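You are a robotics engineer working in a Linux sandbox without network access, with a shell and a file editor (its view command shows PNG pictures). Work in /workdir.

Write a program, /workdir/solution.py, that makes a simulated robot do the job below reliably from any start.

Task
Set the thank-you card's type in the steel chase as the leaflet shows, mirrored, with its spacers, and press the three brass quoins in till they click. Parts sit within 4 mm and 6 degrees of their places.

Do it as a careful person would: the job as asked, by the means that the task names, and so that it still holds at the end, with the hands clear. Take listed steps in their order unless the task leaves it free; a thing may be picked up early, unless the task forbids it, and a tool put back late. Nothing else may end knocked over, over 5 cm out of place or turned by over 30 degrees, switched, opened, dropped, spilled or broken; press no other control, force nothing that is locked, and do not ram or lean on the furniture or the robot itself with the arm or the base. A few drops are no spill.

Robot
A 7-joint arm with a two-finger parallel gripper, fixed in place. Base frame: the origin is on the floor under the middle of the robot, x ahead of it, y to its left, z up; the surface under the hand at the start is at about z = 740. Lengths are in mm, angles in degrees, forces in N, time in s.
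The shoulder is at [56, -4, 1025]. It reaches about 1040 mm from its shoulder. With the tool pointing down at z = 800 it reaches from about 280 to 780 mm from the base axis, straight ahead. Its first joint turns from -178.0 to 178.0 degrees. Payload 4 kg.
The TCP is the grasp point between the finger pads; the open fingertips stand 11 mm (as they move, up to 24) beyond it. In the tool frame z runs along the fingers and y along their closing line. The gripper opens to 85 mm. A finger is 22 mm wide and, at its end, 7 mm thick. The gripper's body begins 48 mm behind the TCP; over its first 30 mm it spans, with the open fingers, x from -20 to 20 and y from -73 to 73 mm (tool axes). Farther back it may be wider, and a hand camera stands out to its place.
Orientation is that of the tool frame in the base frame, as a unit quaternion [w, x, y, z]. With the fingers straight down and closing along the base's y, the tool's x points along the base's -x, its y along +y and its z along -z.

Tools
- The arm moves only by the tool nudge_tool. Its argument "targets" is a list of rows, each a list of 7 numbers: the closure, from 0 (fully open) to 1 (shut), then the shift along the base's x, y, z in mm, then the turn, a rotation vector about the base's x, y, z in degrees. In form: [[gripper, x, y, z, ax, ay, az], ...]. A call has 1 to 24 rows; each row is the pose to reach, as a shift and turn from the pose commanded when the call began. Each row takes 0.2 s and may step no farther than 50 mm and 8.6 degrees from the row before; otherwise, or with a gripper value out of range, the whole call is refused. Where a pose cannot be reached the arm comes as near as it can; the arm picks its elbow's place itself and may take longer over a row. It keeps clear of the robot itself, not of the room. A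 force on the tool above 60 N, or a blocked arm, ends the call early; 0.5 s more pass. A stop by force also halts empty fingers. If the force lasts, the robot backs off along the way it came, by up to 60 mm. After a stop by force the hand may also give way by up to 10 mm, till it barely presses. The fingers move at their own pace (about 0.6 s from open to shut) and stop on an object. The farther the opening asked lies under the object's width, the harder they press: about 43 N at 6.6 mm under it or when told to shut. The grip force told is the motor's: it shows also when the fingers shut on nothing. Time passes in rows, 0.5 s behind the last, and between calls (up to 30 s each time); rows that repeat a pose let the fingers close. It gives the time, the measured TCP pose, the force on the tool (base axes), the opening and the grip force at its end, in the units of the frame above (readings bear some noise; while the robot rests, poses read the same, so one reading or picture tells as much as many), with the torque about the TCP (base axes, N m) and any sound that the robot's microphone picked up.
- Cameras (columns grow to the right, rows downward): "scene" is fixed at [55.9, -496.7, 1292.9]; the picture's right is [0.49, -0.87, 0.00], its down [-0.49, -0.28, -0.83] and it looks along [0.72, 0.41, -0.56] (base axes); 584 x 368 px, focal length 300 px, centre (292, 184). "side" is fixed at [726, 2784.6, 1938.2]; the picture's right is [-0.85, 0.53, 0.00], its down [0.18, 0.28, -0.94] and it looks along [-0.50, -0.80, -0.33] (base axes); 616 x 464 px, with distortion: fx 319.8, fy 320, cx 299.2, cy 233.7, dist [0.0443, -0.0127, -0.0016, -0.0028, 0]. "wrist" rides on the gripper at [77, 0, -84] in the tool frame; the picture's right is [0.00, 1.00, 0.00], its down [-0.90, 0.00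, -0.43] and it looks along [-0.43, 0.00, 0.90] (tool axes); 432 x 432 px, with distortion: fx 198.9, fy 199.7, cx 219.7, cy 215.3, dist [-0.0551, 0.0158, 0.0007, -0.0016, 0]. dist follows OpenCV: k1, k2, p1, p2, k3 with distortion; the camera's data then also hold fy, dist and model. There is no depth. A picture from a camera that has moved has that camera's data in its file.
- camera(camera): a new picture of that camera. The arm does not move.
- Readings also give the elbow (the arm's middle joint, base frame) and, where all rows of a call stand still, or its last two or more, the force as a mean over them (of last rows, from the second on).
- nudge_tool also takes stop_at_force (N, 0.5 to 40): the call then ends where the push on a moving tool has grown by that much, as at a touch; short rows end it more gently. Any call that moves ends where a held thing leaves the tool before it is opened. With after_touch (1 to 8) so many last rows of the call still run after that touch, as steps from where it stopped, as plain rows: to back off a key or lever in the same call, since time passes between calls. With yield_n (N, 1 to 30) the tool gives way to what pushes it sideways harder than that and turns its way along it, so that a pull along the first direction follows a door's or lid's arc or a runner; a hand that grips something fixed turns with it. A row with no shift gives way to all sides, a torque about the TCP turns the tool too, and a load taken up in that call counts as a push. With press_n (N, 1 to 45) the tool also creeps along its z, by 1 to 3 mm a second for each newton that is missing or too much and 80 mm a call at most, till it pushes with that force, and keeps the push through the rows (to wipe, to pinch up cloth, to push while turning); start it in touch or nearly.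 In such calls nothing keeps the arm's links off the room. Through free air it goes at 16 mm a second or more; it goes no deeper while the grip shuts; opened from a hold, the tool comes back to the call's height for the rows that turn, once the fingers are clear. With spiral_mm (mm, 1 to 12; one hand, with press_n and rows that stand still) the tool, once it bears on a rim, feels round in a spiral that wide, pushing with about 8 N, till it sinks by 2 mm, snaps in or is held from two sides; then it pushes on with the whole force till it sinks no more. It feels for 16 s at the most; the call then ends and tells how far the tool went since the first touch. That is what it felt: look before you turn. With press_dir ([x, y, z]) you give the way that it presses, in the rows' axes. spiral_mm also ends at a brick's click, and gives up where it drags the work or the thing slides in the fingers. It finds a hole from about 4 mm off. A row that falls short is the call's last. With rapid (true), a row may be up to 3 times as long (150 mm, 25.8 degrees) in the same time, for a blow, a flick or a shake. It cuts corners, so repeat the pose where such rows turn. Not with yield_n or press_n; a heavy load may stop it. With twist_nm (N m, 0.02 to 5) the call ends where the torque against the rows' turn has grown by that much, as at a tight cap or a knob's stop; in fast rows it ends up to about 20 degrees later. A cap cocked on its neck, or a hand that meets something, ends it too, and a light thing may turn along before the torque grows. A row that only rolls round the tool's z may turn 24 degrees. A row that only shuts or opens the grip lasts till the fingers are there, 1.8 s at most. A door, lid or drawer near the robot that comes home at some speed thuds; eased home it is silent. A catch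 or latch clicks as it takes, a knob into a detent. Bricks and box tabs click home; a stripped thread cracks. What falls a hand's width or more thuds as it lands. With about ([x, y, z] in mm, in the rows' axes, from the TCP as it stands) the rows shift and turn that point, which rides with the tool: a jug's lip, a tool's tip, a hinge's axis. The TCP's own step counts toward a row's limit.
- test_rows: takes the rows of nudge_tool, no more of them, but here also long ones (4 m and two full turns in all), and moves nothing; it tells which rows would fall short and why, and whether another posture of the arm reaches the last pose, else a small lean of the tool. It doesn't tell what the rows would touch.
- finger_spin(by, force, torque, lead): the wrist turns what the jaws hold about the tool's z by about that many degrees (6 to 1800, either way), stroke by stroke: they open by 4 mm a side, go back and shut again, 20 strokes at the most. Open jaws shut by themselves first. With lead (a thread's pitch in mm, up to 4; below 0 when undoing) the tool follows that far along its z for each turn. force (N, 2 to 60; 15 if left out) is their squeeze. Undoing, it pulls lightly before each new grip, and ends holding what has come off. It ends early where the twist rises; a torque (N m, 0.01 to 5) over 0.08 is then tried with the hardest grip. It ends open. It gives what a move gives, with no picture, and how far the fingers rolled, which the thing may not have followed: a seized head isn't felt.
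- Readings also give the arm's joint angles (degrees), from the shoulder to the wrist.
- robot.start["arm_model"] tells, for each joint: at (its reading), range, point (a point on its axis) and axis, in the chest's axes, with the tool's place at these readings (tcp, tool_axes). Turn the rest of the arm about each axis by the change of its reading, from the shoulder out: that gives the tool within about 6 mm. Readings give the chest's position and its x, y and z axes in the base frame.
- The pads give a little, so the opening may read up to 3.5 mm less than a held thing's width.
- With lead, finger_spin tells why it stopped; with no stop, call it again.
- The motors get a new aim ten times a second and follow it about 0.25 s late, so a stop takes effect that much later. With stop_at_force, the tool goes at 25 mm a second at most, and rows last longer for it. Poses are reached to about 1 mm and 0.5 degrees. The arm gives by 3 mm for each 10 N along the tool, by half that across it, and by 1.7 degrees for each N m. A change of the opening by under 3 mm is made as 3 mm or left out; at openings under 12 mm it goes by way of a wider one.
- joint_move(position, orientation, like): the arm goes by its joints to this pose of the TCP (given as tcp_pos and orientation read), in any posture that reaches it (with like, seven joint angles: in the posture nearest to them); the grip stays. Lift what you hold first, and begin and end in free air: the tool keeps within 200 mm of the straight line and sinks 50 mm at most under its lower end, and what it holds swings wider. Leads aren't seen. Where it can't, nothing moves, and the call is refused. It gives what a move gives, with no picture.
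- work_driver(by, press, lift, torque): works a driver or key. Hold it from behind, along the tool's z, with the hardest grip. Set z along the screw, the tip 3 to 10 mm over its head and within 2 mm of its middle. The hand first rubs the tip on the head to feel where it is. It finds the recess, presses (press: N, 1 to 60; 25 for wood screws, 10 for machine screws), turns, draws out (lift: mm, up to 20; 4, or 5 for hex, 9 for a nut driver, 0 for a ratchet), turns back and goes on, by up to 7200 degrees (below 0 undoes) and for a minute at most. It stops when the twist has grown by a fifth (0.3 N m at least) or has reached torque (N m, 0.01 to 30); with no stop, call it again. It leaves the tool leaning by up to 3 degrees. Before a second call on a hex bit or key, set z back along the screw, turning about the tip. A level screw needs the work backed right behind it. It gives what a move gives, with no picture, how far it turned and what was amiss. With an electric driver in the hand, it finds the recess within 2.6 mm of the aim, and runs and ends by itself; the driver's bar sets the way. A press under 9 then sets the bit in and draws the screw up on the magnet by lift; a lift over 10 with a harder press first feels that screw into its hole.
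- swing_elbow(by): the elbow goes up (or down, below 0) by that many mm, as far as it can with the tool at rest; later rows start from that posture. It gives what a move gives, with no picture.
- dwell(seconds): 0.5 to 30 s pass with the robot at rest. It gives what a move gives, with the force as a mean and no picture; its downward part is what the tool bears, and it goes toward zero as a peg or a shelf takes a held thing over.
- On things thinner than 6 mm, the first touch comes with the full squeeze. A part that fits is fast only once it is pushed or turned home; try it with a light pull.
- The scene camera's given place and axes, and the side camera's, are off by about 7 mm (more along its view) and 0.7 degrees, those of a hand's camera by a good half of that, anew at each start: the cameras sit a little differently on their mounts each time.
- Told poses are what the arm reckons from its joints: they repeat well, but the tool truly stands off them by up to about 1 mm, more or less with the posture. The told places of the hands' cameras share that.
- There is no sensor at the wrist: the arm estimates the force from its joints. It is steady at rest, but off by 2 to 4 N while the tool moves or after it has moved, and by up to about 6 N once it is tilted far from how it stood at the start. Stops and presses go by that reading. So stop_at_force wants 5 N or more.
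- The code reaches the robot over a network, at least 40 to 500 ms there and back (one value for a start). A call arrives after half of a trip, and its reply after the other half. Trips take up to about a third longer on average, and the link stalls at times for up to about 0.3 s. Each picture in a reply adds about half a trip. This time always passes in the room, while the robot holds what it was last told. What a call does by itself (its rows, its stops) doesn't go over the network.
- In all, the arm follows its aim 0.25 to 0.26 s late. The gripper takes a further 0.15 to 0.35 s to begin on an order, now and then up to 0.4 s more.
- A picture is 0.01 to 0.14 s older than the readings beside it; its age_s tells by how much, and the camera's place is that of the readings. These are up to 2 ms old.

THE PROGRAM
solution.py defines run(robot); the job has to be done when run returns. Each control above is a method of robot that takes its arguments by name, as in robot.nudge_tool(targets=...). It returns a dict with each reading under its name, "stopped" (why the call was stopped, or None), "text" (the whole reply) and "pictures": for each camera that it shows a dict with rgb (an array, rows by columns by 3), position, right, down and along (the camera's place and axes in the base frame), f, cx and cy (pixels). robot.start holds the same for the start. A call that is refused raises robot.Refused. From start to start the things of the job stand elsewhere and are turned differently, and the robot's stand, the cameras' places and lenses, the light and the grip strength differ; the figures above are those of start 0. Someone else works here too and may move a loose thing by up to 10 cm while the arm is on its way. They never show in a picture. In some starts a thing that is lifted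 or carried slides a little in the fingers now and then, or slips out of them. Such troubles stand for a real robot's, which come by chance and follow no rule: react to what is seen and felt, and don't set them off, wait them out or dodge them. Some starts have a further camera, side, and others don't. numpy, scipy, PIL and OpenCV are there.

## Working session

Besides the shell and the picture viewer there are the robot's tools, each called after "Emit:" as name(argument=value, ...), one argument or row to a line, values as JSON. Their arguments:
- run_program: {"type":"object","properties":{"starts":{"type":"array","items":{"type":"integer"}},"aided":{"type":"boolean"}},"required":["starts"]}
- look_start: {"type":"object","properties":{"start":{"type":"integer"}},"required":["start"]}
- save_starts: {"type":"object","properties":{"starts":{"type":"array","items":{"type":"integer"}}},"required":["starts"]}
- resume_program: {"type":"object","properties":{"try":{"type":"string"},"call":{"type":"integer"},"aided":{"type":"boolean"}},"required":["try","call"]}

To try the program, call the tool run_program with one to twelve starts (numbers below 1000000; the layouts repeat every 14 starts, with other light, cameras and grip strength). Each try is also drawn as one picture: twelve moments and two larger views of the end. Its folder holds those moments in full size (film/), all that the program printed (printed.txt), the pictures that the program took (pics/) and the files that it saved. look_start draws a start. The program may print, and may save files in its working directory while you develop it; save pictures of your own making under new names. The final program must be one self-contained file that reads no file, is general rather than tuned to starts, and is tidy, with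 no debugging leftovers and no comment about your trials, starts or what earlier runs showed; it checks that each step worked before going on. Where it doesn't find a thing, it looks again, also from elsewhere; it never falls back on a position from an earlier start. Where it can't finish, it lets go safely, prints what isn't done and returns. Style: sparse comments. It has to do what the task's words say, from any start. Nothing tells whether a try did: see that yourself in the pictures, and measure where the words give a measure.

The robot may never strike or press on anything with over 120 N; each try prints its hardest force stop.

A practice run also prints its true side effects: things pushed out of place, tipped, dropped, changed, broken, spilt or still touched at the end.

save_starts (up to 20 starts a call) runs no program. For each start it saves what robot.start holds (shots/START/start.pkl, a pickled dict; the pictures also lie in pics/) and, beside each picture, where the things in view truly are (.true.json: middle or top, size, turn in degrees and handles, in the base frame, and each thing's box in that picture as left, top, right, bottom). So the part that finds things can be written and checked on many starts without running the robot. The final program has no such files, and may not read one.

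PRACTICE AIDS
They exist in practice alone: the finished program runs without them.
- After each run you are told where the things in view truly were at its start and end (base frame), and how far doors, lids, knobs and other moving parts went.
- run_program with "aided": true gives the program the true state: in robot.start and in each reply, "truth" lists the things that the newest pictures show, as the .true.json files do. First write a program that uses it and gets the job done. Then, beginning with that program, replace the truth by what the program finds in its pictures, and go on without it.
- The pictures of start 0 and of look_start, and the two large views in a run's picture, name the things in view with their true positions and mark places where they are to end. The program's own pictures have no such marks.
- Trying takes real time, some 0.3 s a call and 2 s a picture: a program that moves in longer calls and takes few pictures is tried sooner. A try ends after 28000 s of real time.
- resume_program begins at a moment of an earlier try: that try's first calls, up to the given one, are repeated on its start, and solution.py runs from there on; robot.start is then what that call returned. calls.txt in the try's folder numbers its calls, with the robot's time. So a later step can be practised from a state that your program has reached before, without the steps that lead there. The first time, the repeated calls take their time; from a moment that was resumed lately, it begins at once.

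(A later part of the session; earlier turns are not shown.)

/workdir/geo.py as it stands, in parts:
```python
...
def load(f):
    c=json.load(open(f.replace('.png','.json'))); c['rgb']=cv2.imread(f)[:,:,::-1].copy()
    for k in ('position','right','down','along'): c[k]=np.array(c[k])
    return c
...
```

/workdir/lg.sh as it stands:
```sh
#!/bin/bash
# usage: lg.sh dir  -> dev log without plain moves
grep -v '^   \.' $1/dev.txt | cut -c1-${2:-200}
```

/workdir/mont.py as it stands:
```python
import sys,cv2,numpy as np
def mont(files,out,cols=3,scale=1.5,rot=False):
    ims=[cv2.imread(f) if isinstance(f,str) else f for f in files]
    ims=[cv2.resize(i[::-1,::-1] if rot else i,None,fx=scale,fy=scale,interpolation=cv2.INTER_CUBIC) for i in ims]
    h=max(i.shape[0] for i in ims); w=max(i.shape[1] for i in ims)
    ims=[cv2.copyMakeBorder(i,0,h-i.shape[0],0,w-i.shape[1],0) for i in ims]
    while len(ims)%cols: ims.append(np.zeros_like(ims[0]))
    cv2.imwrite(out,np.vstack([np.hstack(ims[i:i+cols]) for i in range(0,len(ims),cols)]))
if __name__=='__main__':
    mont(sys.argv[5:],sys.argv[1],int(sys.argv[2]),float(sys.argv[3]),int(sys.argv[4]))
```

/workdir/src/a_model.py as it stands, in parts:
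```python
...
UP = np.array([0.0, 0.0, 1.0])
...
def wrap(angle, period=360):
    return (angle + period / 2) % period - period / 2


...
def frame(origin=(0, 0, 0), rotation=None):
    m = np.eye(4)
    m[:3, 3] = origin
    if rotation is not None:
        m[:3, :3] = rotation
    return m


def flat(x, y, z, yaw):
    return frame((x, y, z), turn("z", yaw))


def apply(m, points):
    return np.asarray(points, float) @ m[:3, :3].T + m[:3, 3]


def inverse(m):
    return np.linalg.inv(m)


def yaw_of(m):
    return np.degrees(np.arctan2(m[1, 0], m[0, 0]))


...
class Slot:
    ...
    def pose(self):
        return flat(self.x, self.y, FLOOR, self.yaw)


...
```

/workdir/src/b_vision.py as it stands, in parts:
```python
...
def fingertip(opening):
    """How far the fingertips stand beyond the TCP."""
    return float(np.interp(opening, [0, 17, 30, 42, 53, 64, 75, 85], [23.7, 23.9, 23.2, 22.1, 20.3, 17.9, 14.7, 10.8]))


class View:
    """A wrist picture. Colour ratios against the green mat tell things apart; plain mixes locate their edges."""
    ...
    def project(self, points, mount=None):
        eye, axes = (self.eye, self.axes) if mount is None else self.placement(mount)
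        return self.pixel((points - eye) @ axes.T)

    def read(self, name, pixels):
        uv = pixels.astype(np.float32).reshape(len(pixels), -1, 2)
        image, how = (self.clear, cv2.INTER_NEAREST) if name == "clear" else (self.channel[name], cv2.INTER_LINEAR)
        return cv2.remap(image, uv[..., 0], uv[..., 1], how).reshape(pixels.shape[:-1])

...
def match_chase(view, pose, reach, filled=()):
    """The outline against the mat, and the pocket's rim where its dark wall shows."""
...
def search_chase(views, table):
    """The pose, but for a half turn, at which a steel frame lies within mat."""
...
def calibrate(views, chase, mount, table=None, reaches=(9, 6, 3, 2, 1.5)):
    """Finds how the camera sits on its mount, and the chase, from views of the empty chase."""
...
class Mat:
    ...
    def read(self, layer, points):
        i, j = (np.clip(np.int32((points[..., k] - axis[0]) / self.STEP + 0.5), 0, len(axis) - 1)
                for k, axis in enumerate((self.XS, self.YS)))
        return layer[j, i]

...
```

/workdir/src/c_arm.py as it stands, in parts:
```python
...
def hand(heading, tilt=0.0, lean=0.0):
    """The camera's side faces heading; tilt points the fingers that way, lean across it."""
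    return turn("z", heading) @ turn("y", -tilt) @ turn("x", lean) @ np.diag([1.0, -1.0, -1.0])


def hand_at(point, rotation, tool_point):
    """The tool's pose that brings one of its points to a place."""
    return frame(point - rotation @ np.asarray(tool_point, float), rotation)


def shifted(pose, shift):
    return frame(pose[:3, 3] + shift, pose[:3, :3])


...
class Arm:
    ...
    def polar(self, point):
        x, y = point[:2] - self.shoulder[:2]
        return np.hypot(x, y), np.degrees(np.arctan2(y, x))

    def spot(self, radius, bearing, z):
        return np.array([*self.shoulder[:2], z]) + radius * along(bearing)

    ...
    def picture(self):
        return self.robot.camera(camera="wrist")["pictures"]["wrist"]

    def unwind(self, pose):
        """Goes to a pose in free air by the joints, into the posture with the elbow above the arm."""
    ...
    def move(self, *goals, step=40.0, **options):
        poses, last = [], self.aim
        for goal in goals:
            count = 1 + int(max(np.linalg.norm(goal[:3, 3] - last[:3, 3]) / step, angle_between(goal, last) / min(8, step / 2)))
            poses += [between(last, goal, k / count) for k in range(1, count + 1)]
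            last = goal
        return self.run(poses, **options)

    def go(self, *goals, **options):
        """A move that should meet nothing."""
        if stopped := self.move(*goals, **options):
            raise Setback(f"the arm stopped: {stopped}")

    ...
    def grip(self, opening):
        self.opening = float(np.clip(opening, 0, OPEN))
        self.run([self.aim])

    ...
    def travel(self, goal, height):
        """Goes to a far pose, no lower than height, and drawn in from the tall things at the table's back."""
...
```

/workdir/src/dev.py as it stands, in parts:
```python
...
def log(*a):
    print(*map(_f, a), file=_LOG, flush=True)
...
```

```bash
cd /workdir && P=runs/012_start5/pics; Q=runs/012_start3/pics; ls $Q | grep png | tr '\n' ' '; python3 mont.py v/a.png 3 1.3 0 $P/055_wrist.png $P/060_wrist.png $P/082_wrist.png $P/086_wrist.png $P/100_wrist.png $Q/060_wrist.png
```

```text
000_scene.png 000_side.png 000_wrist.png 004_wrist.png 006_wrist.png 009_wrist.png 011_wrist.png 013_wrist.png 016_wrist.png 018_wrist.png 021_wrist.png 023_wrist.png 026_wrist.png 028_wrist.png 030_wrist.png 033_wrist.png 035_wrist.png 038_wrist.png 040_wrist.png 049_wrist.png 056_wrist.png 060_wrist.png 070_wrist.png 075_wrist.png 078_wrist.png 088_wrist.png 092_wrist.png 097_wrist.png 106_wrist.png 112_wrist.png 117_wrist.png 126_wrist.png 132_wrist.png 136_wrist.png 145_wrist.png 149_wrist.png 154_wrist.png 163_wrist.png 167_wrist.png 172_wrist.png 180_wrist.png 185_wrist.png 188_wrist.png 197_wrist.png 201_wrist.png 206_wrist.png 214_wrist.png 219_wrist.png 222_wrist.png 231_wrist.png 235_wrist.png 238_wrist.png 247_wrist.png 251_wrist.png 254_wrist.png 
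```

View /workdir/v/a.png

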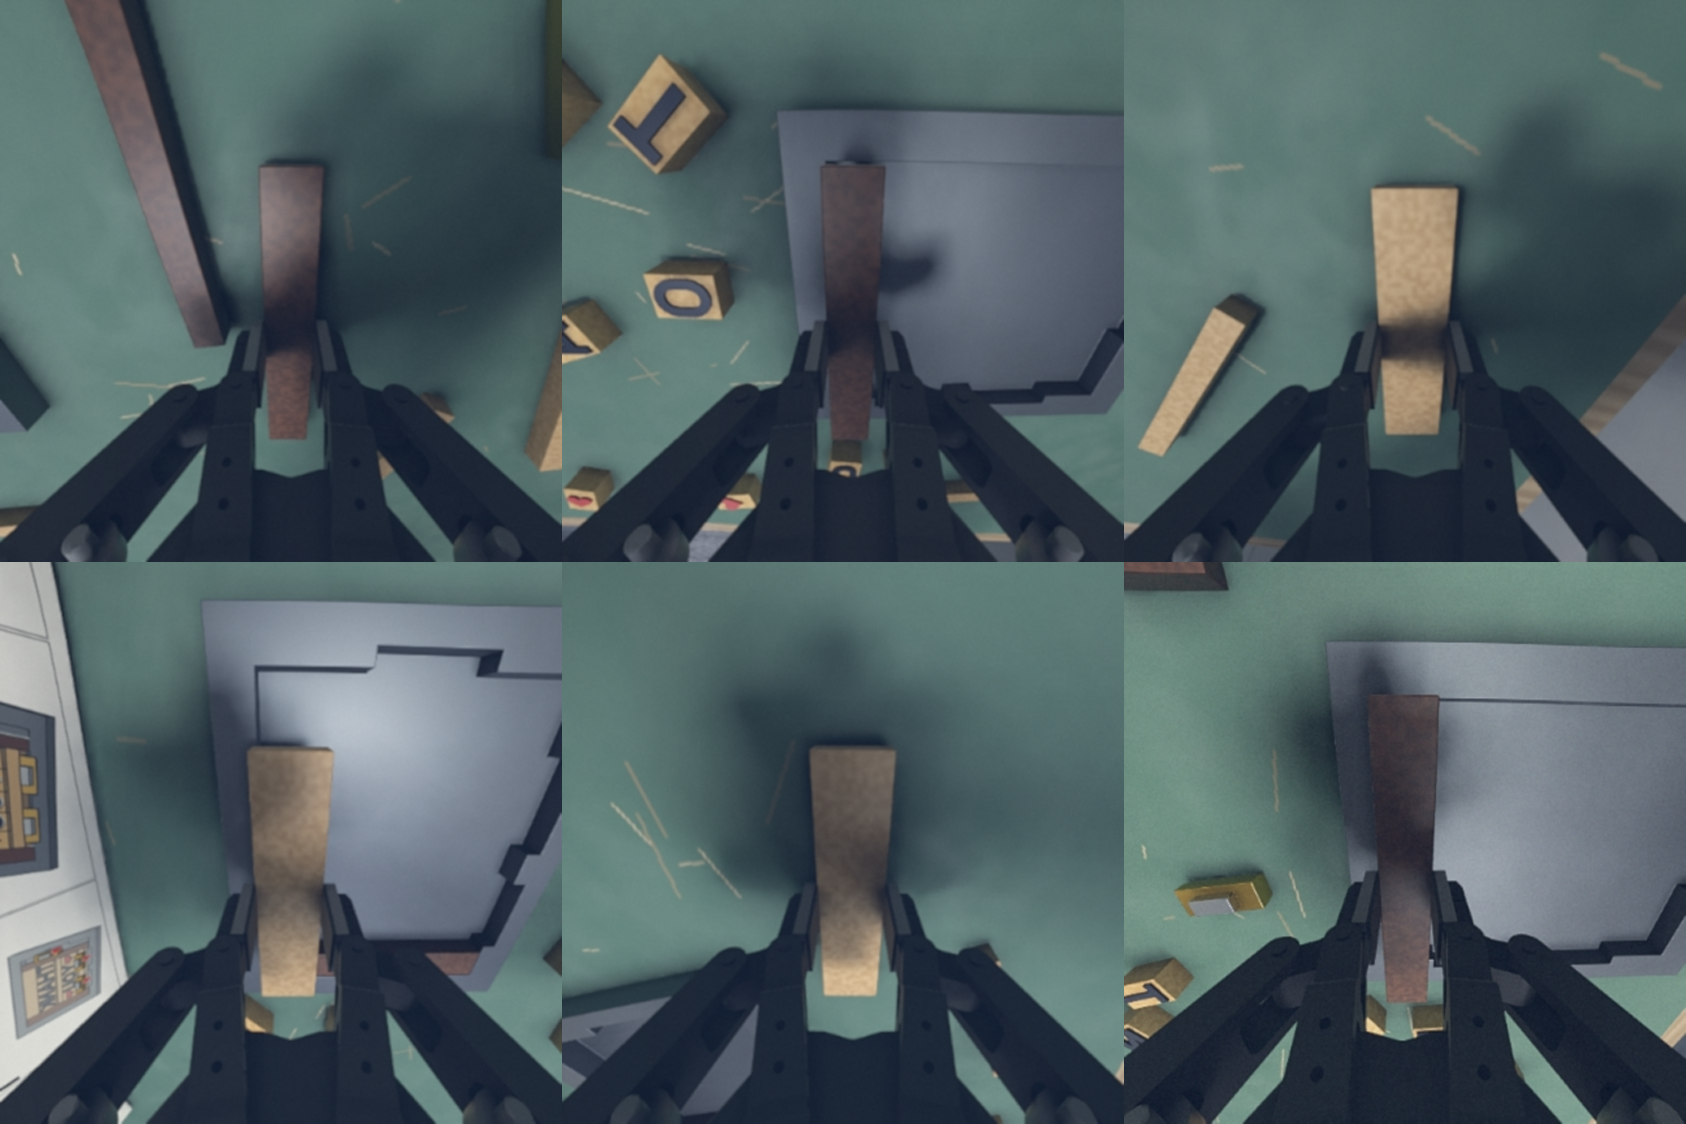

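```bash
cd /workdir && python3 -c "
import json
d=json.load(open('shots/0/pics/000_scene.true.json')); print(json.dumps(d)[:900])"; ls shots/0/pics; tail -5 runs/011_start0/printed.txt; cat runs/007_start1/solution.py | tail -40
```

```text
{"time_s": 0.0, "things": [{"name": "steel chase", "centre": [446.0, 35.0, 749.0], "size": [254.0, 213.0, 19.0], "yaw": -41.0, "tilt": 0, "foot_top_z": [740.0, 759.0], "box": [136, 193, 248, 271]}, {"name": "wide dark spacer", "centre": [750.0, -139.0, 747.0], "size": [166.0, 25.0, 15.0], "yaw": 110.0, "tilt": 0, "foot_top_z": [740.0, 755.0], "box": [277, 183, 330, 196]}, {"name": "narrow dark spacer", "centre": [592.0, -192.0, 747.0], "size": [166.0, 17.0, 15.0], "yaw": 4.0, "tilt": 0, "foot_top_z": [740.0, 755.0], "box": [275, 204, 308, 247]}, {"name": "wide pale spacer", "centre": [547.0, -511.0, 747.0], "size": [151.0, 34.0, 15.0], "yaw": -32.0, "tilt": 0, "foot_top_z": [740.0, 755.0], "box": [378, 265, 442, 308]}, {"name": "letter t type", "centre": [560.0, 488.0, 752.0], "size": [27.0, 42.0, 23.0], "yaw": -46.0, "tilt": 0, "foot_top_z": [740.0, 763.0], "box": [117, 159, 130, 171]},
000_scene.json
000_scene.png
000_scene.true.json
000_side.json
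000_side.png
000_side.true.json
000_wrist.json
000_wrist.png
000_wrist.true.json
setback wide pale spacer the arm stopped: stopped in row 5: the held thing left the tool; the commanded pose is now the measured one
setback T the arm stopped: stopped in row 4: the held thing left the tool; the commanded pose is now the measured one
setback T no T in sight
Not done: no T in sight
        L=s.last
        dbg(n,np.round(s.p,1),s.h,s.t,'->',L['tcp_pos'],'F',L['wrist_force'],'w',L['width'],L['grip_force'],L['stopped'],'ae',round(np.degrees(Rot.from_matrix(qmat(L['orientation'])@tool(s.h,s.t).T).magnitude()),2),L['joint angles'],L['time'])
    def go(s,p=None,h=None,t=None,g=None,step=45,hold=0,**kw):
        p=s.p if p is None else np.array(p,float); t=s.t if t is None else t; g=s.g if g is None else g
        h=s.h if h is None else az(p)+wrap(h-az(p))
        n=max(1,int(np.ceil(max(np.linalg.norm(p-s.p)/step,np.hypot(h-s.h,t-s.t)/8.3))))
        W=[(s.p+(p-s.p)*k/n,tool(s.h+(h-s.h)*k/n,s.t+(t-s.t)*k/n)) for k in range(n+1)]+[(p,tool(h,t))]*hold
        s.p,s.h,s.t,s.g=p,h,t,g
        for i in range(0,len(W)-1,20):
            p0,R0=W[i]
            rows=[[g,*(q-p0),*Rot.from_matrix(R@R0.T).as_rotvec(degrees=True)] for q,R in W[i+1:i+21]]
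            s.last=s.r.nudge_tool(targets=[[float(x) for x in r] for r in rows],**kw)
            if s.last['stopped']:
                s.say('stop'); dbg([l for l in s.last['text'].split('\n') if not l.startswith(('chest','joint','elbow','orient'))]); s.p=np.array(s.last['tcp_pos']);return s.last
        s.say('go'); return s.last
    def pic(s,name='wrist'):
        r=s.r.camera(camera=name); s.log.append(r); return r
import json
def run(robot):
    a=Arm(robot)
    T={}
    def note(r):
        for t in r.get('truth',[]): T[(t['name'],tuple(t['centre']))]=t
    note(robot.start)
    a.jm([450,0,1000],0,10)
    def view(P,d,h,t=0):
        a.go(np.array([P[0],P[1],740+d])-tool(h,t)@np.array([77,0,-84]),h,t); note(a.pic())
    pol=lambda r,z:(60+r*np.cos(np.radians(z)),r*np.sin(np.radians(z)))
    for z in (18,55): view(pol(430,z),300,z,10)
    for z in (42,14,-14,-42): view(pol(680,z),300,z,25)
    for z in (-55,-18): view(pol(430,z),300,z,10)
    c=[t for t in T.values() if 'chase' in t['name']][0]
    z=az(c['centre'])
    for h,t,d in ((z-110,10,230),(z-40,0,170),(z+20,20,260),(z+110,5,200)): view(c['centre'],d,h,t)
    near=[t for t in T.values() if ('type' in t['name'] or 'heart' in t['name']) and np.hypot(t['centre'][0]-60,t['centre'][1])<700]
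    near.sort(key=lambda t:t['centre'][1])
    for t in near[:7]:
        h=az(t['centre'])+(t['yaw']-az(t['centre'])+90)%180-90
        a.go([t['centre'][0]-35*np.cos(np.radians(h)),t['centre'][1]-35*np.sin(np.radians(h)),810],h,0);note(a.pic())
    json.dump(list(T.values()),open('truth.json','w'))
```

```bash
cd /workdir && mkdir -p exp && cat > exp/slip.py <<'EOF'
def run(robot):
    arm = Arm(robot)
    known = {}
    def note(r):
        out = {}
        for t in r.get('truth', []):
            if 'heart' in t['name'] or 'narrow pale' in t['name']: continue
            known[t['name']] = out[t['name']] = t
        return out
    def pic(cam='wrist'):
        return note(robot.camera(camera=cam))
    note(robot.start)
    arm.unwind(frame(arm.spot(390, 0, 1000), hand(0, 10)))
    names = [n for n, t in known.items() if ('type' in n or 'wide' in n) and 330 < arm.polar(np.array(t['centre']))[0] < 700]
    names.sort(key=lambda n: known[n]['centre'][1], reverse=True)
    configs = [(3, 8), (0, 8), (3, 2.5), (0, 2.5)]
    k = 0
    for name in (names * 3)[:12]:
        t = known[name]
        if t['tilt'] > 10 or t['foot_top_z'][0] > 742 or arm.polar(np.array(t['centre']))[0] > 710: continue
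        deep, squeeze = configs[k % 4]; k += 1
        width = 42 if 'type' in name else (25 if 'dark' in name else 34)
        tips = deep or (15.8 if 'type' in name else 9)
        try:
            for _ in range(2):
                t = known[name]
                c = np.array([*t['centre'][:2], 740.3])
                b = arm.polar(c)[1]
                h = b + wrap(t['yaw'] - b, 180)
                g = hand_at(c + tips * UP, hand(h), fingertip(width) * UP)
                arm.opening = width + 14
                arm.travel(shifted(g, 60 * UP), 810)
                pic()
                if np.linalg.norm(np.array(known[name]['centre']) - t['centre']) < 3: break
            arm.go(g, step=8, stop_at_force=9)
            arm.grip(width - squeeze)
            log('==', name, 'tips', tips, 'squeeze', squeeze, 'grip', arm.state['grip_force'], 't', arm.state['time'])
            def rel():
                s = pic().get(name)
                if s: log('  rel', arm.state['time'], apply(inverse(arm.pose), s['centre']), wrap(s['yaw'] - yaw_of(arm.pose), 180), 'tilt', s['tilt'], 'w', arm.width)
            rel()
            up = shifted(g, 36 * UP)
            arm.go(up, step=15); rel()
            r = arm.polar(c)[0]
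            far = flat(*arm.spot(r - 60, b - np.sign(b) * 25, up[2, 3]), h - np.sign(b) * 25) @ frame(rotation=hand(0))
            arm.go(far); rel()
            arm.go(up); rel()
            arm.move(shifted(g, -1 * UP), step=6, stop_at_force=6)
            arm.grip(width + 14); arm.go(shifted(arm.aim, 60 * UP)); pic()
        except Setback as e:
            at = arm.pose[:3, 3]
            log('  SETBACK', arm.state['time'], e, at)
            arm.opening = 60
            arm.move(shifted(arm.aim, 130 * UP)); pic(); s = pic('scene').get(name) or known[name]
            log('  now', s['centre'], s['tilt'], s['foot_top_z'], s['yaw'])
EOF
cat src/a_model.py src/b_vision.py src/c_arm.py exp/slip.py src/dev.py > solution.py
```

```text
(no output)
```

Emit:
run_program(
  starts=[0,14,28,3,5,11],
  aided=true,
)

```text
start 0: the program ran to its end; ended at 272 s after 163 calls; force stops 0; side effects: none; picture: runs/013_start0/film.png
truly, at the start (base frame, mm): steel chase middle [446.0, 35.0, 749.0], turned -41.0 degrees; wide dark spacer middle [750.0, -139.0, 747.0], turned 110.0 degrees; narrow dark spacer middle [592.0, -192.0, 747.0], turned 4.0 degrees; wide pale spacer middle [547.0, -511.0, 747.0], turned -32.0 degrees; letter t type middle [560.0, 488.0, 752.0], turned -46.0 degrees; letter h type middle [625.0, 246.0, 752.0], turned -108.0 degrees; letter a type middle [696.0, 74.0, 752.0], turned -14.0 degrees; letter n type middle [620.0, 375.0, 752.0], turned -11.0 degrees; letter k type middle [762.0, 79.0, 752.0], turned 93.0 degrees; narrow pale spacer middle [608.0, -272.0, 747.0], turned 4.0 degrees; heart ornament middle [472.0, 318.0, 752.0], turned 144.0 degrees; letter y type middle [659.0, -96.0, 752.0], turned 155.0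 degrees; letter o type middle [750.0, 171.0, 752.0], turned -109.0 degrees; letter u type middle [785.0, 379.0, 752.0], turned -134.0 degrees; heart ornament middle [732.0, 279.0, 752.0], turned 90.0 degrees; narrow pale spacer middle [553.0, -357.0, 747.0], turned -22.0 degrees
truly, at the end (base frame, mm): steel chase middle [446.0, 35.0, 749.0], turned -41.0 degrees; wide dark spacer middle [750.0, -139.0, 747.0], turned 110.0 degrees; narrow dark spacer middle [592.0, -192.0, 747.0], turned 4.0 degrees; wide pale spacer middle [547.0, -511.0, 747.0], turned -32.0 degrees; letter t type middle [559.0, 488.0, 752.0], turned -46.0 degrees; letter h type middle [624.0, 247.0, 752.0], turned -108.0 degrees; letter a type middle [684.0, 39.0, 752.0], turned -12.0 degrees; letter n type middle [619.0, 376.0, 752.0], turned -11.0 degrees; letter k type middle [762.0, 79.0, 752.0], turned 93.0 degrees; narrow pale spacer middle [608.0, -272.0, 747.0], turned 4.0 degrees; heart ornament middle [472.0, 318.0, 752.0], turned 144.0 degrees; letter y type middle [690.0, -9.0, 752.0], turned 151.0 degrees; letter o type middle [750.0, 171.0, 752.0], turned -109.0 degrees; letter u type middle [785.0, 379.0, 752.0], turned -134.0 degrees; heart ornament middle [732.0, 279.0, 752.0], turned 90.0 degrees; narrow pale spacer middle [553.0, -357.0, 747.0], turned -22.0 degrees

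start 14: the program ran to its end; ended at 243 s after 181 calls; force stops 0; side effects: none; picture: runs/013_start14/film.png
truly, at the start (base frame, mm): steel chase middle [446.0, 35.0, 749.0], turned -41.0 degrees; wide dark spacer middle [750.0, -139.0, 747.0], turned 110.0 degrees; narrow dark spacer middle [592.0, -192.0, 747.0], turned 4.0 degrees; wide pale spacer middle [547.0, -511.0, 747.0], turned -32.0 degrees; letter t type middle [560.0, 488.0, 752.0], turned -46.0 degrees; letter h type middle [625.0, 246.0, 752.0], turned -108.0 degrees; letter a type middle [696.0, 74.0, 752.0], turned -14.0 degrees; letter n type middle [620.0, 375.0, 752.0], turned -11.0 degrees; letter k type middle [762.0, 79.0, 752.0], turned 93.0 degrees; narrow pale spacer middle [608.0, -272.0, 747.0], turned 4.0 degrees; heart ornament middle [472.0, 318.0, 752.0], turned 144.0 degrees; letter y type middle [659.0, -96.0, 752.0], turned 155.0 degrees; letter o type middle [750.0, 171.0, 752.0], turned -109.0 degrees; letter u type middle [785.0, 379.0, 752.0], turned -134.0 degrees; heart ornament middle [732.0, 279.0, 752.0], turned 90.0 degrees; narrow pale spacer middle [553.0, -357.0, 747.0], turned -22.0 degrees
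truly, at the end (base frame, mm): steel chase middle [446.0, 35.0, 749.0], turned -41.0 degrees; wide dark spacer middle [750.0, -139.0, 747.0], turned 110.0 degrees; narrow dark spacer middle [592.0, -192.0, 747.0], turned 4.0 degrees; wide pale spacer middle [547.0, -511.0, 747.0], turned -32.0 degrees; letter t type middle [561.0, 490.0, 752.0], turned -46.0 degrees; letter h type middle [626.0, 245.0, 752.0], turned -108.0 degrees; letter a type middle [697.0, 74.0, 752.0], turned -15.0 degrees; letter n type middle [621.0, 375.0, 752.0], turned -11.0 degrees; letter k type middle [762.0, 79.0, 752.0], turned 93.0 degrees; narrow pale spacer middle [608.0, -272.0, 747.0], turned 4.0 degrees; heart ornament middle [472.0, 318.0, 752.0], turned 144.0 degrees; letter y type middle [660.0, -96.0, 752.0], turned 155.0 degrees; letter o type middle [750.0, 171.0, 752.0], turned -109.0 degrees; letter u type middle [785.0, 379.0, 752.0], turned -134.0 degrees; heart ornament middle [732.0, 279.0, 752.0], turned 90.0 degrees; narrow pale spacer middle [553.0, -357.0, 747.0], turned -22.0 degrees

start 28: the program ran to its end; ended at 232 s after 181 calls; force stops 0; side effects: none; picture: runs/013_start28/film.png
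truly, at the start (base frame, mm): steel chase middle [446.0, 35.0, 749.0], turned -41.0 degrees; wide dark spacer middle [750.0, -139.0, 747.0], turned 110.0 degrees; narrow dark spacer middle [592.0, -192.0, 747.0], turned 4.0 degrees; wide pale spacer middle [547.0, -511.0, 747.0], turned -32.0 degrees; letter t type middle [560.0, 488.0, 752.0], turned -46.0 degrees; letter h type middle [625.0, 246.0, 752.0], turned -108.0 degrees; letter a type middle [696.0, 74.0, 752.0], turned -14.0 degrees; letter n type middle [620.0, 375.0, 752.0], turned -11.0 degrees; letter k type middle [762.0, 79.0, 752.0], turned 93.0 degrees; narrow pale spacer middle [608.0, -272.0, 747.0], turned 4.0 degrees; heart ornament middle [472.0, 318.0, 752.0], turned 144.0 degrees; letter y type middle [659.0, -96.0, 752.0], turned 155.0 degrees; letter o type middle [750.0, 171.0, 752.0], turned -109.0 degrees; letter u type middle [785.0, 379.0, 752.0], turned -134.0 degrees; heart ornament middle [732.0, 279.0, 752.0], turned 90.0 degrees; narrow pale spacer middle [553.0, -357.0, 747.0], turned -22.0 degrees
truly, at the end (base frame, mm): steel chase middle [446.0, 35.0, 749.0], turned -41.0 degrees; wide dark spacer middle [750.0, -139.0, 747.0], turned 110.0 degrees; narrow dark spacer middle [592.0, -192.0, 747.0], turned 4.0 degrees; wide pale spacer middle [547.0, -511.0, 747.0], turned -32.0 degrees; letter t type middle [560.0, 490.0, 752.0], turned -46.0 degrees; letter h type middle [625.0, 246.0, 752.0], turned -108.0 degrees; letter a type middle [696.0, 72.0, 752.0], turned -14.0 degrees; letter n type middle [621.0, 373.0, 752.0], turned -11.0 degrees; letter k type middle [762.0, 79.0, 752.0], turned 93.0 degrees; narrow pale spacer middle [608.0, -272.0, 747.0], turned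 4.0 degrees; heart ornament middle [472.0, 318.0, 752.0], turned 144.0 degrees; letter y type middle [658.0, -99.0, 752.0], turned 155.0 degrees; letter o type middle [750.0, 171.0, 752.0], turned -109.0 degrees; letter u type middle [785.0, 379.0, 752.0], turned -134.0 degrees; heart ornament middle [732.0, 279.0, 752.0], turned 90.0 degrees; narrow pale spacer middle [553.0, -357.0, 747.0], turned -22.0 degrees

start 3: the program ran to its end; ended at 226 s after 177 calls; force stops 0; side effects: none; picture: runs/013_start3/film.png
truly, at the start (base frame, mm): steel chase middle [452.0, -22.0, 749.0], turned -178.0 degrees; wide dark spacer middle [579.0, -302.0, 747.0], turned -11.0 degrees; narrow dark spacer middle [712.0, -150.0, 747.0], turned 3.0 degrees; wide pale spacer middle [771.0, -400.0, 747.0], turned 33.0 degrees; letter t type middle [754.0, 112.0, 752.0], turned 108.0 degrees; letter h type middle [599.0, 272.0, 752.0], turned -109.0 degrees; letter a type middle [801.0, -3.0, 752.0], turned 140.0 degrees; letter n type middle [788.0, 180.0, 752.0], turned -151.0 degrees; letter k type middle [510.0, 161.0, 752.0], turned -83.0 degrees; narrow pale spacer middle [607.0, -216.0, 747.0], turned 9.0 degrees; heart ornament middle [582.0, 156.0, 752.0], turned -58.0 degrees; letter y type middle [585.0, 437.0, 752.0], turned 122.0 degrees; letter o type middle [443.0, 374.0, 752.0], turned 93.0 degrees; letter u type middle [440.0, 472.0, 752.0], turned 68.0 degrees; heart ornament middle [414.0, 273.0, 752.0], turned -152.0 degrees; narrow pale spacer middle [590.0, -400.0, 747.0], turned 8.0 degrees
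truly, at the end (base frame, mm): steel chase middle [452.0, -22.0, 749.0], turned -178.0 degrees; wide dark spacer middle [580.0, -300.0, 747.0], turned -11.0 degrees; narrow dark spacer middle [712.0, -150.0, 747.0], turned 3.0 degrees; wide pale spacer middle [771.0, -400.0, 747.0], turned 33.0 degrees; letter t type middle [754.0, 112.0, 752.0], turned 108.0 degrees; letter h type middle [598.0, 272.0, 752.0], turned -109.0 degrees; letter a type middle [801.0, -3.0, 752.0], turned 140.0 degrees; letter n type middle [788.0, 180.0, 752.0], turned -151.0 degrees; letter k type middle [509.0, 160.0, 752.0], turned -82.0 degrees; narrow pale spacer middle [607.0, -216.0, 747.0], turned 9.0 degrees; heart ornament middle [582.0, 156.0, 752.0], turned -58.0 degrees; letter y type middle [654.0, 181.0, 752.0], turned 99.0 degrees; letter o type middle [443.0, 373.0, 752.0], turned 93.0 degrees; letter u type middle [440.0, 473.0, 752.0], turned 67.0 degrees; heart ornament middle [414.0, 273.0, 752.0], turned -152.0 degrees; narrow pale spacer middle [590.0, -400.0, 747.0], turned 8.0 degrees

start 5: the program ran to its end; ended at 193 s after 162 calls; force stops 0; side effects: none; picture: runs/013_start5/film.png
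truly, at the start (base frame, mm): steel chase middle [636.0, 14.0, 749.0], turned -84.0 degrees; wide dark spacer middle [618.0, -292.0, 747.0], turned 1.0 degrees; narrow dark spacer middle [695.0, -237.0, 747.0], turned -171.0 degrees; wide pale spacer middle [570.0, -485.0, 747.0], turned -165.0 degrees; letter t type middle [721.0, 204.0, 752.0], turned 44.0 degrees; letter h type middle [621.0, 419.0, 752.0], turned 137.0 degrees; letter a type middle [582.0, 303.0, 752.0], turned 23.0 degrees; letter n type middle [448.0, 28.0, 752.0], turned -33.0 degrees; letter k type middle [725.0, 270.0, 752.0], turned -142.0 degrees; narrow pale spacer middle [385.0, -28.0, 747.0], turned -82.0 degrees; heart ornament middle [372.0, 205.0, 752.0], turned 13.0 degrees; letter y type middle [684.0, 349.0, 752.0], turned -8.0 degrees; letter o type middle [627.0, 208.0, 752.0], turned -176.0 degrees; letter u type middle [440.0, 93.0, 752.0], turned 87.0 degrees; heart ornament middle [357.0, 369.0, 752.0], turned -101.0 degrees; narrow pale spacer middle [493.0, -362.0, 747.0], turned -24.0 degrees
truly, at the end (base frame, mm): steel chase middle [636.0, 14.0, 749.0], turned -84.0 degrees; wide dark spacer middle [618.0, -293.0, 747.0], turned 1.0 degrees; narrow dark spacer middle [695.0, -237.0, 747.0], turned -171.0 degrees; wide pale spacer middle [570.0, -485.0, 747.0], turned -165.0 degrees; letter t type middle [693.0, -27.0, 756.0], turned 24.0 degrees; letter h type middle [621.0, 419.0, 752.0], turned 137.0 degrees; letter a type middle [583.0, 301.0, 752.0], turned 23.0 degrees; letter n type middle [448.0, 27.0, 752.0], turned -33.0 degrees; letter k type middle [725.0, 270.0, 752.0], turned -142.0 degrees; narrow pale spacer middle [385.0, -28.0, 747.0],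 turned -82.0 degrees; heart ornament middle [372.0, 205.0, 752.0], turned 13.0 degrees; letter y type middle [684.0, 349.0, 752.0], turned -8.0 degrees; letter o type middle [627.0, 205.0, 752.0], turned -176.0 degrees; letter u type middle [441.0, 93.0, 752.0], turned 87.0 degrees; heart ornament middle [357.0, 369.0, 752.0], turned -101.0 degrees; narrow pale spacer middle [493.0, -362.0, 747.0], turned -24.0 degrees

start 11: the program ran to its end; ended at 228 s after 177 calls; force stops 0; side effects: none; picture: runs/013_start11/film.png
truly, at the start (base frame, mm): steel chase middle [624.0, 99.0, 749.0], turned -90.0 degrees; wide dark spacer middle [761.0, -263.0, 747.0], turned 108.0 degrees; narrow dark spacer middle [656.0, -275.0, 747.0], turned -77.0 degrees; wide pale spacer middle [477.0, -353.0, 747.0], turned -160.0 degrees; letter t type middle [563.0, 281.0, 752.0], turned -151.0 degrees; letter h type middle [668.0, 392.0, 752.0], turned -179.0 degrees; letter a type middle [567.0, 561.0, 752.0], turned -174.0 degrees; letter n type middle [382.0, 487.0, 752.0], turned 141.0 degrees; letter k type middle [562.0, 481.0, 752.0], turned 155.0 degrees; narrow pale spacer middle [602.0, -162.0, 747.0], turned 1.0 degrees; heart ornament middle [451.0, 283.0, 752.0], turned 123.0 degrees; letter y type middle [765.0, 276.0, 752.0], turned -60.0 degrees; letter o type middle [378.0, 212.0, 752.0], turned -95.0 degrees; letter u type middle [426.0, 134.0, 752.0], turned -27.0 degrees; heart ornament middle [466.0, 357.0, 752.0], turned -47.0 degrees; narrow pale spacer middle [493.0, -228.0, 747.0], turned -11.0 degrees
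truly, at the end (base frame, mm): steel chase middle [624.0, 99.0, 749.0], turned -90.0 degrees; wide dark spacer middle [761.0, -263.0, 747.0], turned 108.0 degrees; narrow dark spacer middle [656.0, -275.0, 747.0], turned -77.0 degrees; wide pale spacer middle [477.0, -353.0, 747.0], turned -160.0 degrees; letter t type middle [573.0, 77.0, 756.0], turned -172.0 degrees; letter h type middle [668.0, 392.0, 752.0], turned -179.0 degrees; letter a type middle [567.0, 561.0, 752.0], turned -174.0 degrees; letter n type middle [382.0, 484.0, 752.0], turned 141.0 degrees; letter k type middle [562.0, 479.0, 752.0], turned 155.0 degrees; narrow pale spacer middle [602.0, -162.0, 747.0], turned 1.0 degrees; heart ornament middle [451.0, 283.0, 752.0], turned 123.0 degrees; letter y type middle [765.0, 276.0, 752.0], turned -60.0 degrees; letter o type middle [376.0, 212.0, 752.0], turned -96.0 degrees; letter u type middle [426.0, 132.0, 752.0], turned -27.0 degrees; heart ornament middle [466.0, 357.0, 752.0], turned -47.0 degrees; narrow pale spacer middle [493.0, -228.0, 747.0], turned -11.0 degrees
```

```bash
cd /workdir; ./lg.sh runs/013_start0 120; for s in 14 28 3 5 11; do echo "#### $s"; ./lg.sh runs/013_start$s 150 | python3 -c "
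import sys,re
first=None;head=None;prev=None
for l in sys.stdin:
    if l.startswith('=='): head=l;first=None;shown=False;continue
    m=re.search(r'rel \S+ \[(.*?)\] (\S+) tilt (\S+)',l)
    if m:
        v=[float(x) for x in m[1].split()]+[float(m[3])]
        if first is None: first=v
        if max(abs(a-b) for a,b in zip(v,first))<1.6: continue
    if head and not shown: print(head,end='');print('  first',first);shown=True
    print(l,end='')
"; done
```

```text
unwind [450.5 -0.3 1000.2] [-18.5 8.4 -20.8 108 4.2 54.1 -4.1] None
== letter t type tips 3 squeeze 8 grip 42.1 t 18.9
  rel 18.9 [-0.58 0.54 13.4] -0.1 tilt 0 w 42
  rel 20.9 [-0.8 0.33 13.4] -0.21 tilt 0 w 42
  rel 23.9 [-1.58 0.53 13.5] -0.28 tilt 0 w 42
  rel 26.9 [-0.43 0.15 14.1] -0.69 tilt 0 w 42
== letter n type tips 15.8 squeeze 8 grip 42 t 44.8
  rel 44.8 [-0.41 0.03 26.3] 0.02 tilt 1 w 42
  rel 46.8 [0.4 -0.02 26.9] 0.02 tilt 1 w 42
  rel 49.8 [0.44 0.26 26.8] -0 tilt 1 w 42
  rel 52.9 [-1.02 -0.81 26.2] 0.02 tilt 1 w 42
== letter h type tips 3 squeeze 2.5 grip 7.1 t 68.2
  rel 68.2 [-0.14 -0.53 13.1] -0.18 tilt 0 w 42
  rel 70.2 [-0.66 -0.06 13.2] -0.18 tilt 0 w 42
  rel 73 [0.01 0.04 13.3] -0.13 tilt 0 w 42
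  rel 76 [-0.21 0.23 13.2] 0.14 tilt 0 w 42
== letter a type tips 15.8 squeeze 2.5 grip 8.9 t 91.2
  rel 91.2 [-0.35 0.3 26.6] -0.11 tilt 0 w 42
  rel 93.3 [-0.81 0.11 27.2] -0.11 tilt 0 w 42
  rel 96.1 [-0.15 0.96 27.8] -0.36 tilt 0 w 42
  SETBACK 99.1 the arm stopped: stopped in row 7: the held thing left the tool; the commanded pose is now the measured o
  now [687 48 752] 0 [740 763] -15
  SETBACK 109.5 the arm stopped: stopped in row 8: the force on the tool changed by as much as was asked; the commanded 
  now [689 -9 752] 0 [740 763] 152
== letter t type tips 15.8 squeeze 8 grip 42 t 124.5
  rel 124.5 [-0.16 0.3 25.8] 0.05 tilt 0 w 42
  rel 126.5 [-0.87 0.17 25.4] 0.05 tilt 0 w 42
  rel 129.5 [-0.15 -0.3 26.2] 0.88 tilt 0 w 42
  rel 133.3 [0.29 -0.56 25.8] 0.16 tilt 0 w 42
== letter n type tips 3 squeeze 2.5 grip 7.2 t 151.4
  rel 151.4 [-0.3 0.17 12.3] -0.09 tilt 0 w 42
  rel 153.3 [0.34 0.28 13.3] -0.09 tilt 0 w 42
  rel 156.4 [0.24 0.27 12.5] 0.11 tilt 0 w 42
  rel 159.5 [-0.43 0.11 12.7] -0.75 tilt 0 w 42
== letter h type tips 15.8 squeeze 2.5 grip 8.9 t 174.6
  rel 174.6 [0.17 0.22 26.2] -0.02 tilt 0 w 42
  rel 176.6 [0.33 0.38 26.7] -0.02 tilt 0 w 42
  rel 179.4 [-0.43 0.29 26.3] 0.08 tilt 1 w 42
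  rel 182.2 [-0.15 -1.81 26.6] 0.23 tilt 1 w 42
  SETBACK 195.4 the arm stopped: stopped in row 8: the force on the tool changed by as much as was asked; the commanded 
  now [687 48 752] 0 [740 763] -15
== letter y type tips 15.8 squeeze 8 grip 1.5 t 205
  rel 205 [-1.4 0.26 32.29] 0.19 tilt 0 w 34.4
  rel 207 [0.21 -0.99 61.6] 0.18 tilt 0 w 33.6
  rel 209.8 [127.47 232.78 62.69] -24.87 tilt 0 w 33.6
  rel 213.4 [0.53 0.09 62.7] -0.04 tilt 0 w 33.6
== letter t type tips 3 squeeze 2.5 grip 7.2 t 231.6
  rel 231.6 [0.64 0.68 13] 0.05 tilt 0 w 42
  rel 233.7 [0.54 0 13.7] 0.05 tilt 0 w 42
  rel 236.7 [0.3 0.39 13.3] -0.12 tilt 0 w 42
  rel 239.8 [0.14 1.17 13.9] -0.1 tilt 0 w 42
== letter n type tips 15.8 squeeze 2.5 grip 8.4 t 257
  rel 257 [0.35 -0.27 26.2] -0.09 tilt 0 w 42
  rel 259 [1.01 -0.49 26.7] -0.09 tilt 0 w 42
  rel 262 [1.51 0.56 27.4] -0.11 tilt 0 w 42
  rel 265 [1.03 -0.79 28.3] 0.14 tilt 1 w 42
#### 14
unwind [450.2 0.3 999.9] [-14.6 8.1 -16.6 108.1 3.4 54.3 -3.3] None
== letter h type tips 3 squeeze 2.5 grip 7.5 t 57.7
  first [-0.91, -0.05, 13.5, 0.0]
  rel 63.4 [1.21 -0.46 14.1] 0.23 tilt 0 w 42.1
#### 28
unwind [450.6 -0.4 999.9] [-14.4 7.9 -16.1 108.4 3 53.7 -2.9] None
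#### 3
unwind [450.2 0.7 1000.2] [-13.8 7.9 -15.6 108.2 3 54.1 -2.9] None
== wide dark spacer tips 9 squeeze 8 grip 38.3 t 107.8
  first [0.25, -0.05, 24.8, 0.0]
  rel 113.5 [-0.09 0.07 27.3] -0.09 tilt 0 w 24.9
== letter y type tips 15.8 squeeze 2.5 grip 11 t 145.5
  first [-0.38, -0.29, 26.2, 0.0]
  SETBACK 149.3 the arm stopped: stopped in row 8: the held thing left the tool; the commanded pose is now the measured one [660.8 159.7 814]
  now [654 181 752] 0 [740 763] 99
== letter h type tips 15.8 squeeze 8 grip 37.9 t 176.2
  first [0.98, -0.1, 26.3, 0.0]
  rel 180.7 [0.84 -0.11 28.1] -0.01 tilt 1 w 42
  rel 183.6 [0.64 -0.34 28.3] 0.22 tilt 2 w 42
#### 5
unwind [450 0 1000.4] [-13.4 7.9 -15 108.2 2.9 54.1 -2.7] None
== letter t type tips 3 squeeze 2.5 grip 4.9 t 49
  first [-0.08, 0.41, 13.6, 0.0]
  SETBACK 52.8 the arm stopped: stopped in row 8: the held thing left the tool; the commanded pose is now the measured one [685.5 -87 801]
  now [693 -27 756] 0 [744 767] 24
== letter n type tips 3 squeeze 8 grip 27.8 t 78.5
  first [0.63, 0.81, 13.3, 0.0]
  rel 81.4 [0.65 0.29 17.8] -0 tilt 0 w 42
  rel 83.1 [0.28 0.35 17.8] -0.12 tilt 0 w 42
== wide dark spacer tips 9 squeeze 8 grip 30.4 t 95.4
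  first [-0.21, 0.4, 24.4, 0.0]
  rel 100.9 [-0.01 0.56 27.6] -0.15 tilt 0 w 24.7
== letter u type tips 3 squeeze 8 grip 27.7 t 146.4
  first [-0.44, 0.43, 13.2, 0.0]
  rel 147.7 [-0.35 0.12 16] 0.08 tilt 1 w 42
  rel 149.5 [-0.87 -0.08 19.1] -0.01 tilt 0 w 42
  rel 151.2 [-0.31 0.67 19.3] 0.24 tilt 0 w 42
== letter n type tips 15.8 squeeze 8 grip 21.7 t 163.7
  first [-0.53, 0.25, 25.6, 0.0]
  rel 165 [0.09 0.31 27.6] -0.23 tilt 0 w 42
  rel 168.7 [0.05 0.54 27.3] -0.12 tilt 0 w 42
#### 11
unwind [450.3 -0.4 1000.6] [-13 7.9 -14.3 108.1 2.6 54.2 -2.5] None
== letter t type tips 3 squeeze 8 grip 27.9 t 168
  first [-0.06, 0.01, 13.2, 0.0]
  SETBACK 171.8 the arm stopped: stopped in row 7: the held thing left the tool; the commanded pose is now the measured one [575.9 37.3 800.9]
  now [573 77 756] 0 [744 767] -172
```

```bash
cd /workdir && cat tv.py | head -40; cat runs/012_start5/pics/033_wrist.json
```

```text
import sys,glob,json,time
exec(open('src/a_model.py').read()+open('src/b_vision.py').read())
from geo import load
np.set_printoptions(precision=2,suppress=True,linewidth=200)
def tname(k): return k.name if k.family=='spacer' else 'heart ornament' if k.name=='heart' else f'letter {k.name.lower()} type'
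if __name__=='__main__':
  for st in map(int,sys.argv[1:]):
    t0=time.time()
    V=[View(load(f),85,np.zeros(6)) for f in sorted(glob.glob(f'runs/007_start{st}/pics/*wrist.png'))[1:]]
    T=json.load(open(f'runs/007_start{st}/truth.json'))
    c=search_chase(V[:8],740)
    R=[calibrate(V[8:12],c@flat(0,0,0,a),np.zeros(6)) for a in (0,180)]
    c,m,q=max(R,key=lambda r:r[2]);print(st,'chase',c[:3,3],yaw_of(c).round(2),T[0]['centre'],T[0]['yaw'],m,[r[2].round(2) for r in R],round(time.time()-t0,1))
    c,m,q=calibrate(V[8:12],c,m,740,(2,1.5));np.save(f'runs/007_start{st}/m.npy',m)
    V=[View(v.picture,85,m) for v in V]
    best={};t0=time.time();errs=[]
    for i,v in enumerate(V):
        for p in find_parts(v,740,lambda P:np.ones(len(P),bool))[0]:
            t=min(T,key=lambda t:np.linalg.norm(t['centre'][:2]-p.at[:2]));d=np.linalg.norm(t['centre'][:2]-p.at[:2])
            if p.kind is QUOIN and d>25: best.setdefault(('q',round(p.at[0]/40),round(p.at[1]/40)),[]).append(round(p.score,2));continue
            a=wrap(yaw_of(p.pose)-t['yaw'],p.kind.period)
            if t['name']!=tname(p.kind) or d>4.5 or abs(a)>3: print('   BAD',i,p.kind.name,p.at,round(p.score,2),round(p.distance),t['name'],round(d,1),round(a,1))
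            else:
                errs.append((d,abs(a),p.score))
                if i<8: best.setdefault((t['name'],*t['centre']),[]).append(round(p.score,2))
    print('   missing',[t['name'] for t in T[1:] if (t['name'],*t['centre']) not in best],'quoins',[(k[1:],np.array(v)) for k,v in best.items() if k[0]=='q'])
    print('   min best',min(max(v) for v in best.values()),'min n',min(len(v) for v in best.values()),np.percentile(errs,[5,50,95],axis=0).T.ravel(),'s/view',round((time.time()-t0)/len(V),2))
{"position": [627.8, 12.0, 969.8], "right": [-0.946, 0.3243, -0.001], "down": [0.3124, 0.9123, 0.265], "along": [0.0868, 0.2505, -0.9643], "f": 198.9, "cx": 219.7, "cy": 215.3, "fy": 199.7, "dist": [-0.0551, 0.0158, 0.0007, -0.0016, 0], "model": "radial", "age_s": 0.085}
```

```bash
cd /workdir && cat > tcal.py <<'EOF'
import sys,glob,json,time
exec(open('src/a_model.py').read()+open('src/b_vision.py').read())
from geo import load
from mont import mont
np.set_printoptions(precision=2,suppress=True,linewidth=200)
run=sys.argv[1]
F=sorted(glob.glob(f'{run}/pics/*wrist.png'))[1:]
V=[View(load(f),14,np.zeros(6)) for f in F[:16]]
c=search_chase(V[:12],740)
R=[calibrate(V[12:16],c@flat(0,0,0,a),np.zeros(6)) for a in (0,180)]
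c,m,q=max(R,key=lambda r:r[2]);print(c[:3,3],yaw_of(c),m,q)
c,m,q=calibrate(V[12:16],c,m,740.3,(2,1.5));print(c[:3,3],yaw_of(c),m,q)
ims=[]
for v in V[12:16]+[View(load(F[int(i)]),30,m) for i in sys.argv[2:]]:
    im=cv2.resize(v.picture['rgb'][...,::-1],None,fx=2,fy=2,interpolation=cv2.INTER_CUBIC)
    im=np.uint8(255*(im/255)**0.7)
    for M in match_chase(v,c,3):
        at=v.project(apply(c,M.points))
        for a,n,o,f in zip(at,M.normals,M.offsets,M.found):
            if f: cv2.line(im,np.int32((2*a+.5)*16),np.int32((2*(a+n*o*8)+.5)*16),(0,0,255),1,cv2.LINE_AA,4)
    ims.append(im[:700])
mont(ims,'v/a.png',3,0.75)
EOF
python3 tcal.py runs/012_start5 19 22
```

```text
[635.58  14.77 741.24] -84.57963819757495 [ 0.41 -6.34 -8.18  0.31  0.58  0.24] 0.9566446748350612
[635.57  14.82 740.3 ] -84.63674658766608 [ 0.27 -6.94 -7.44  0.39  0.56  0.17] 0.9651272384542884
```

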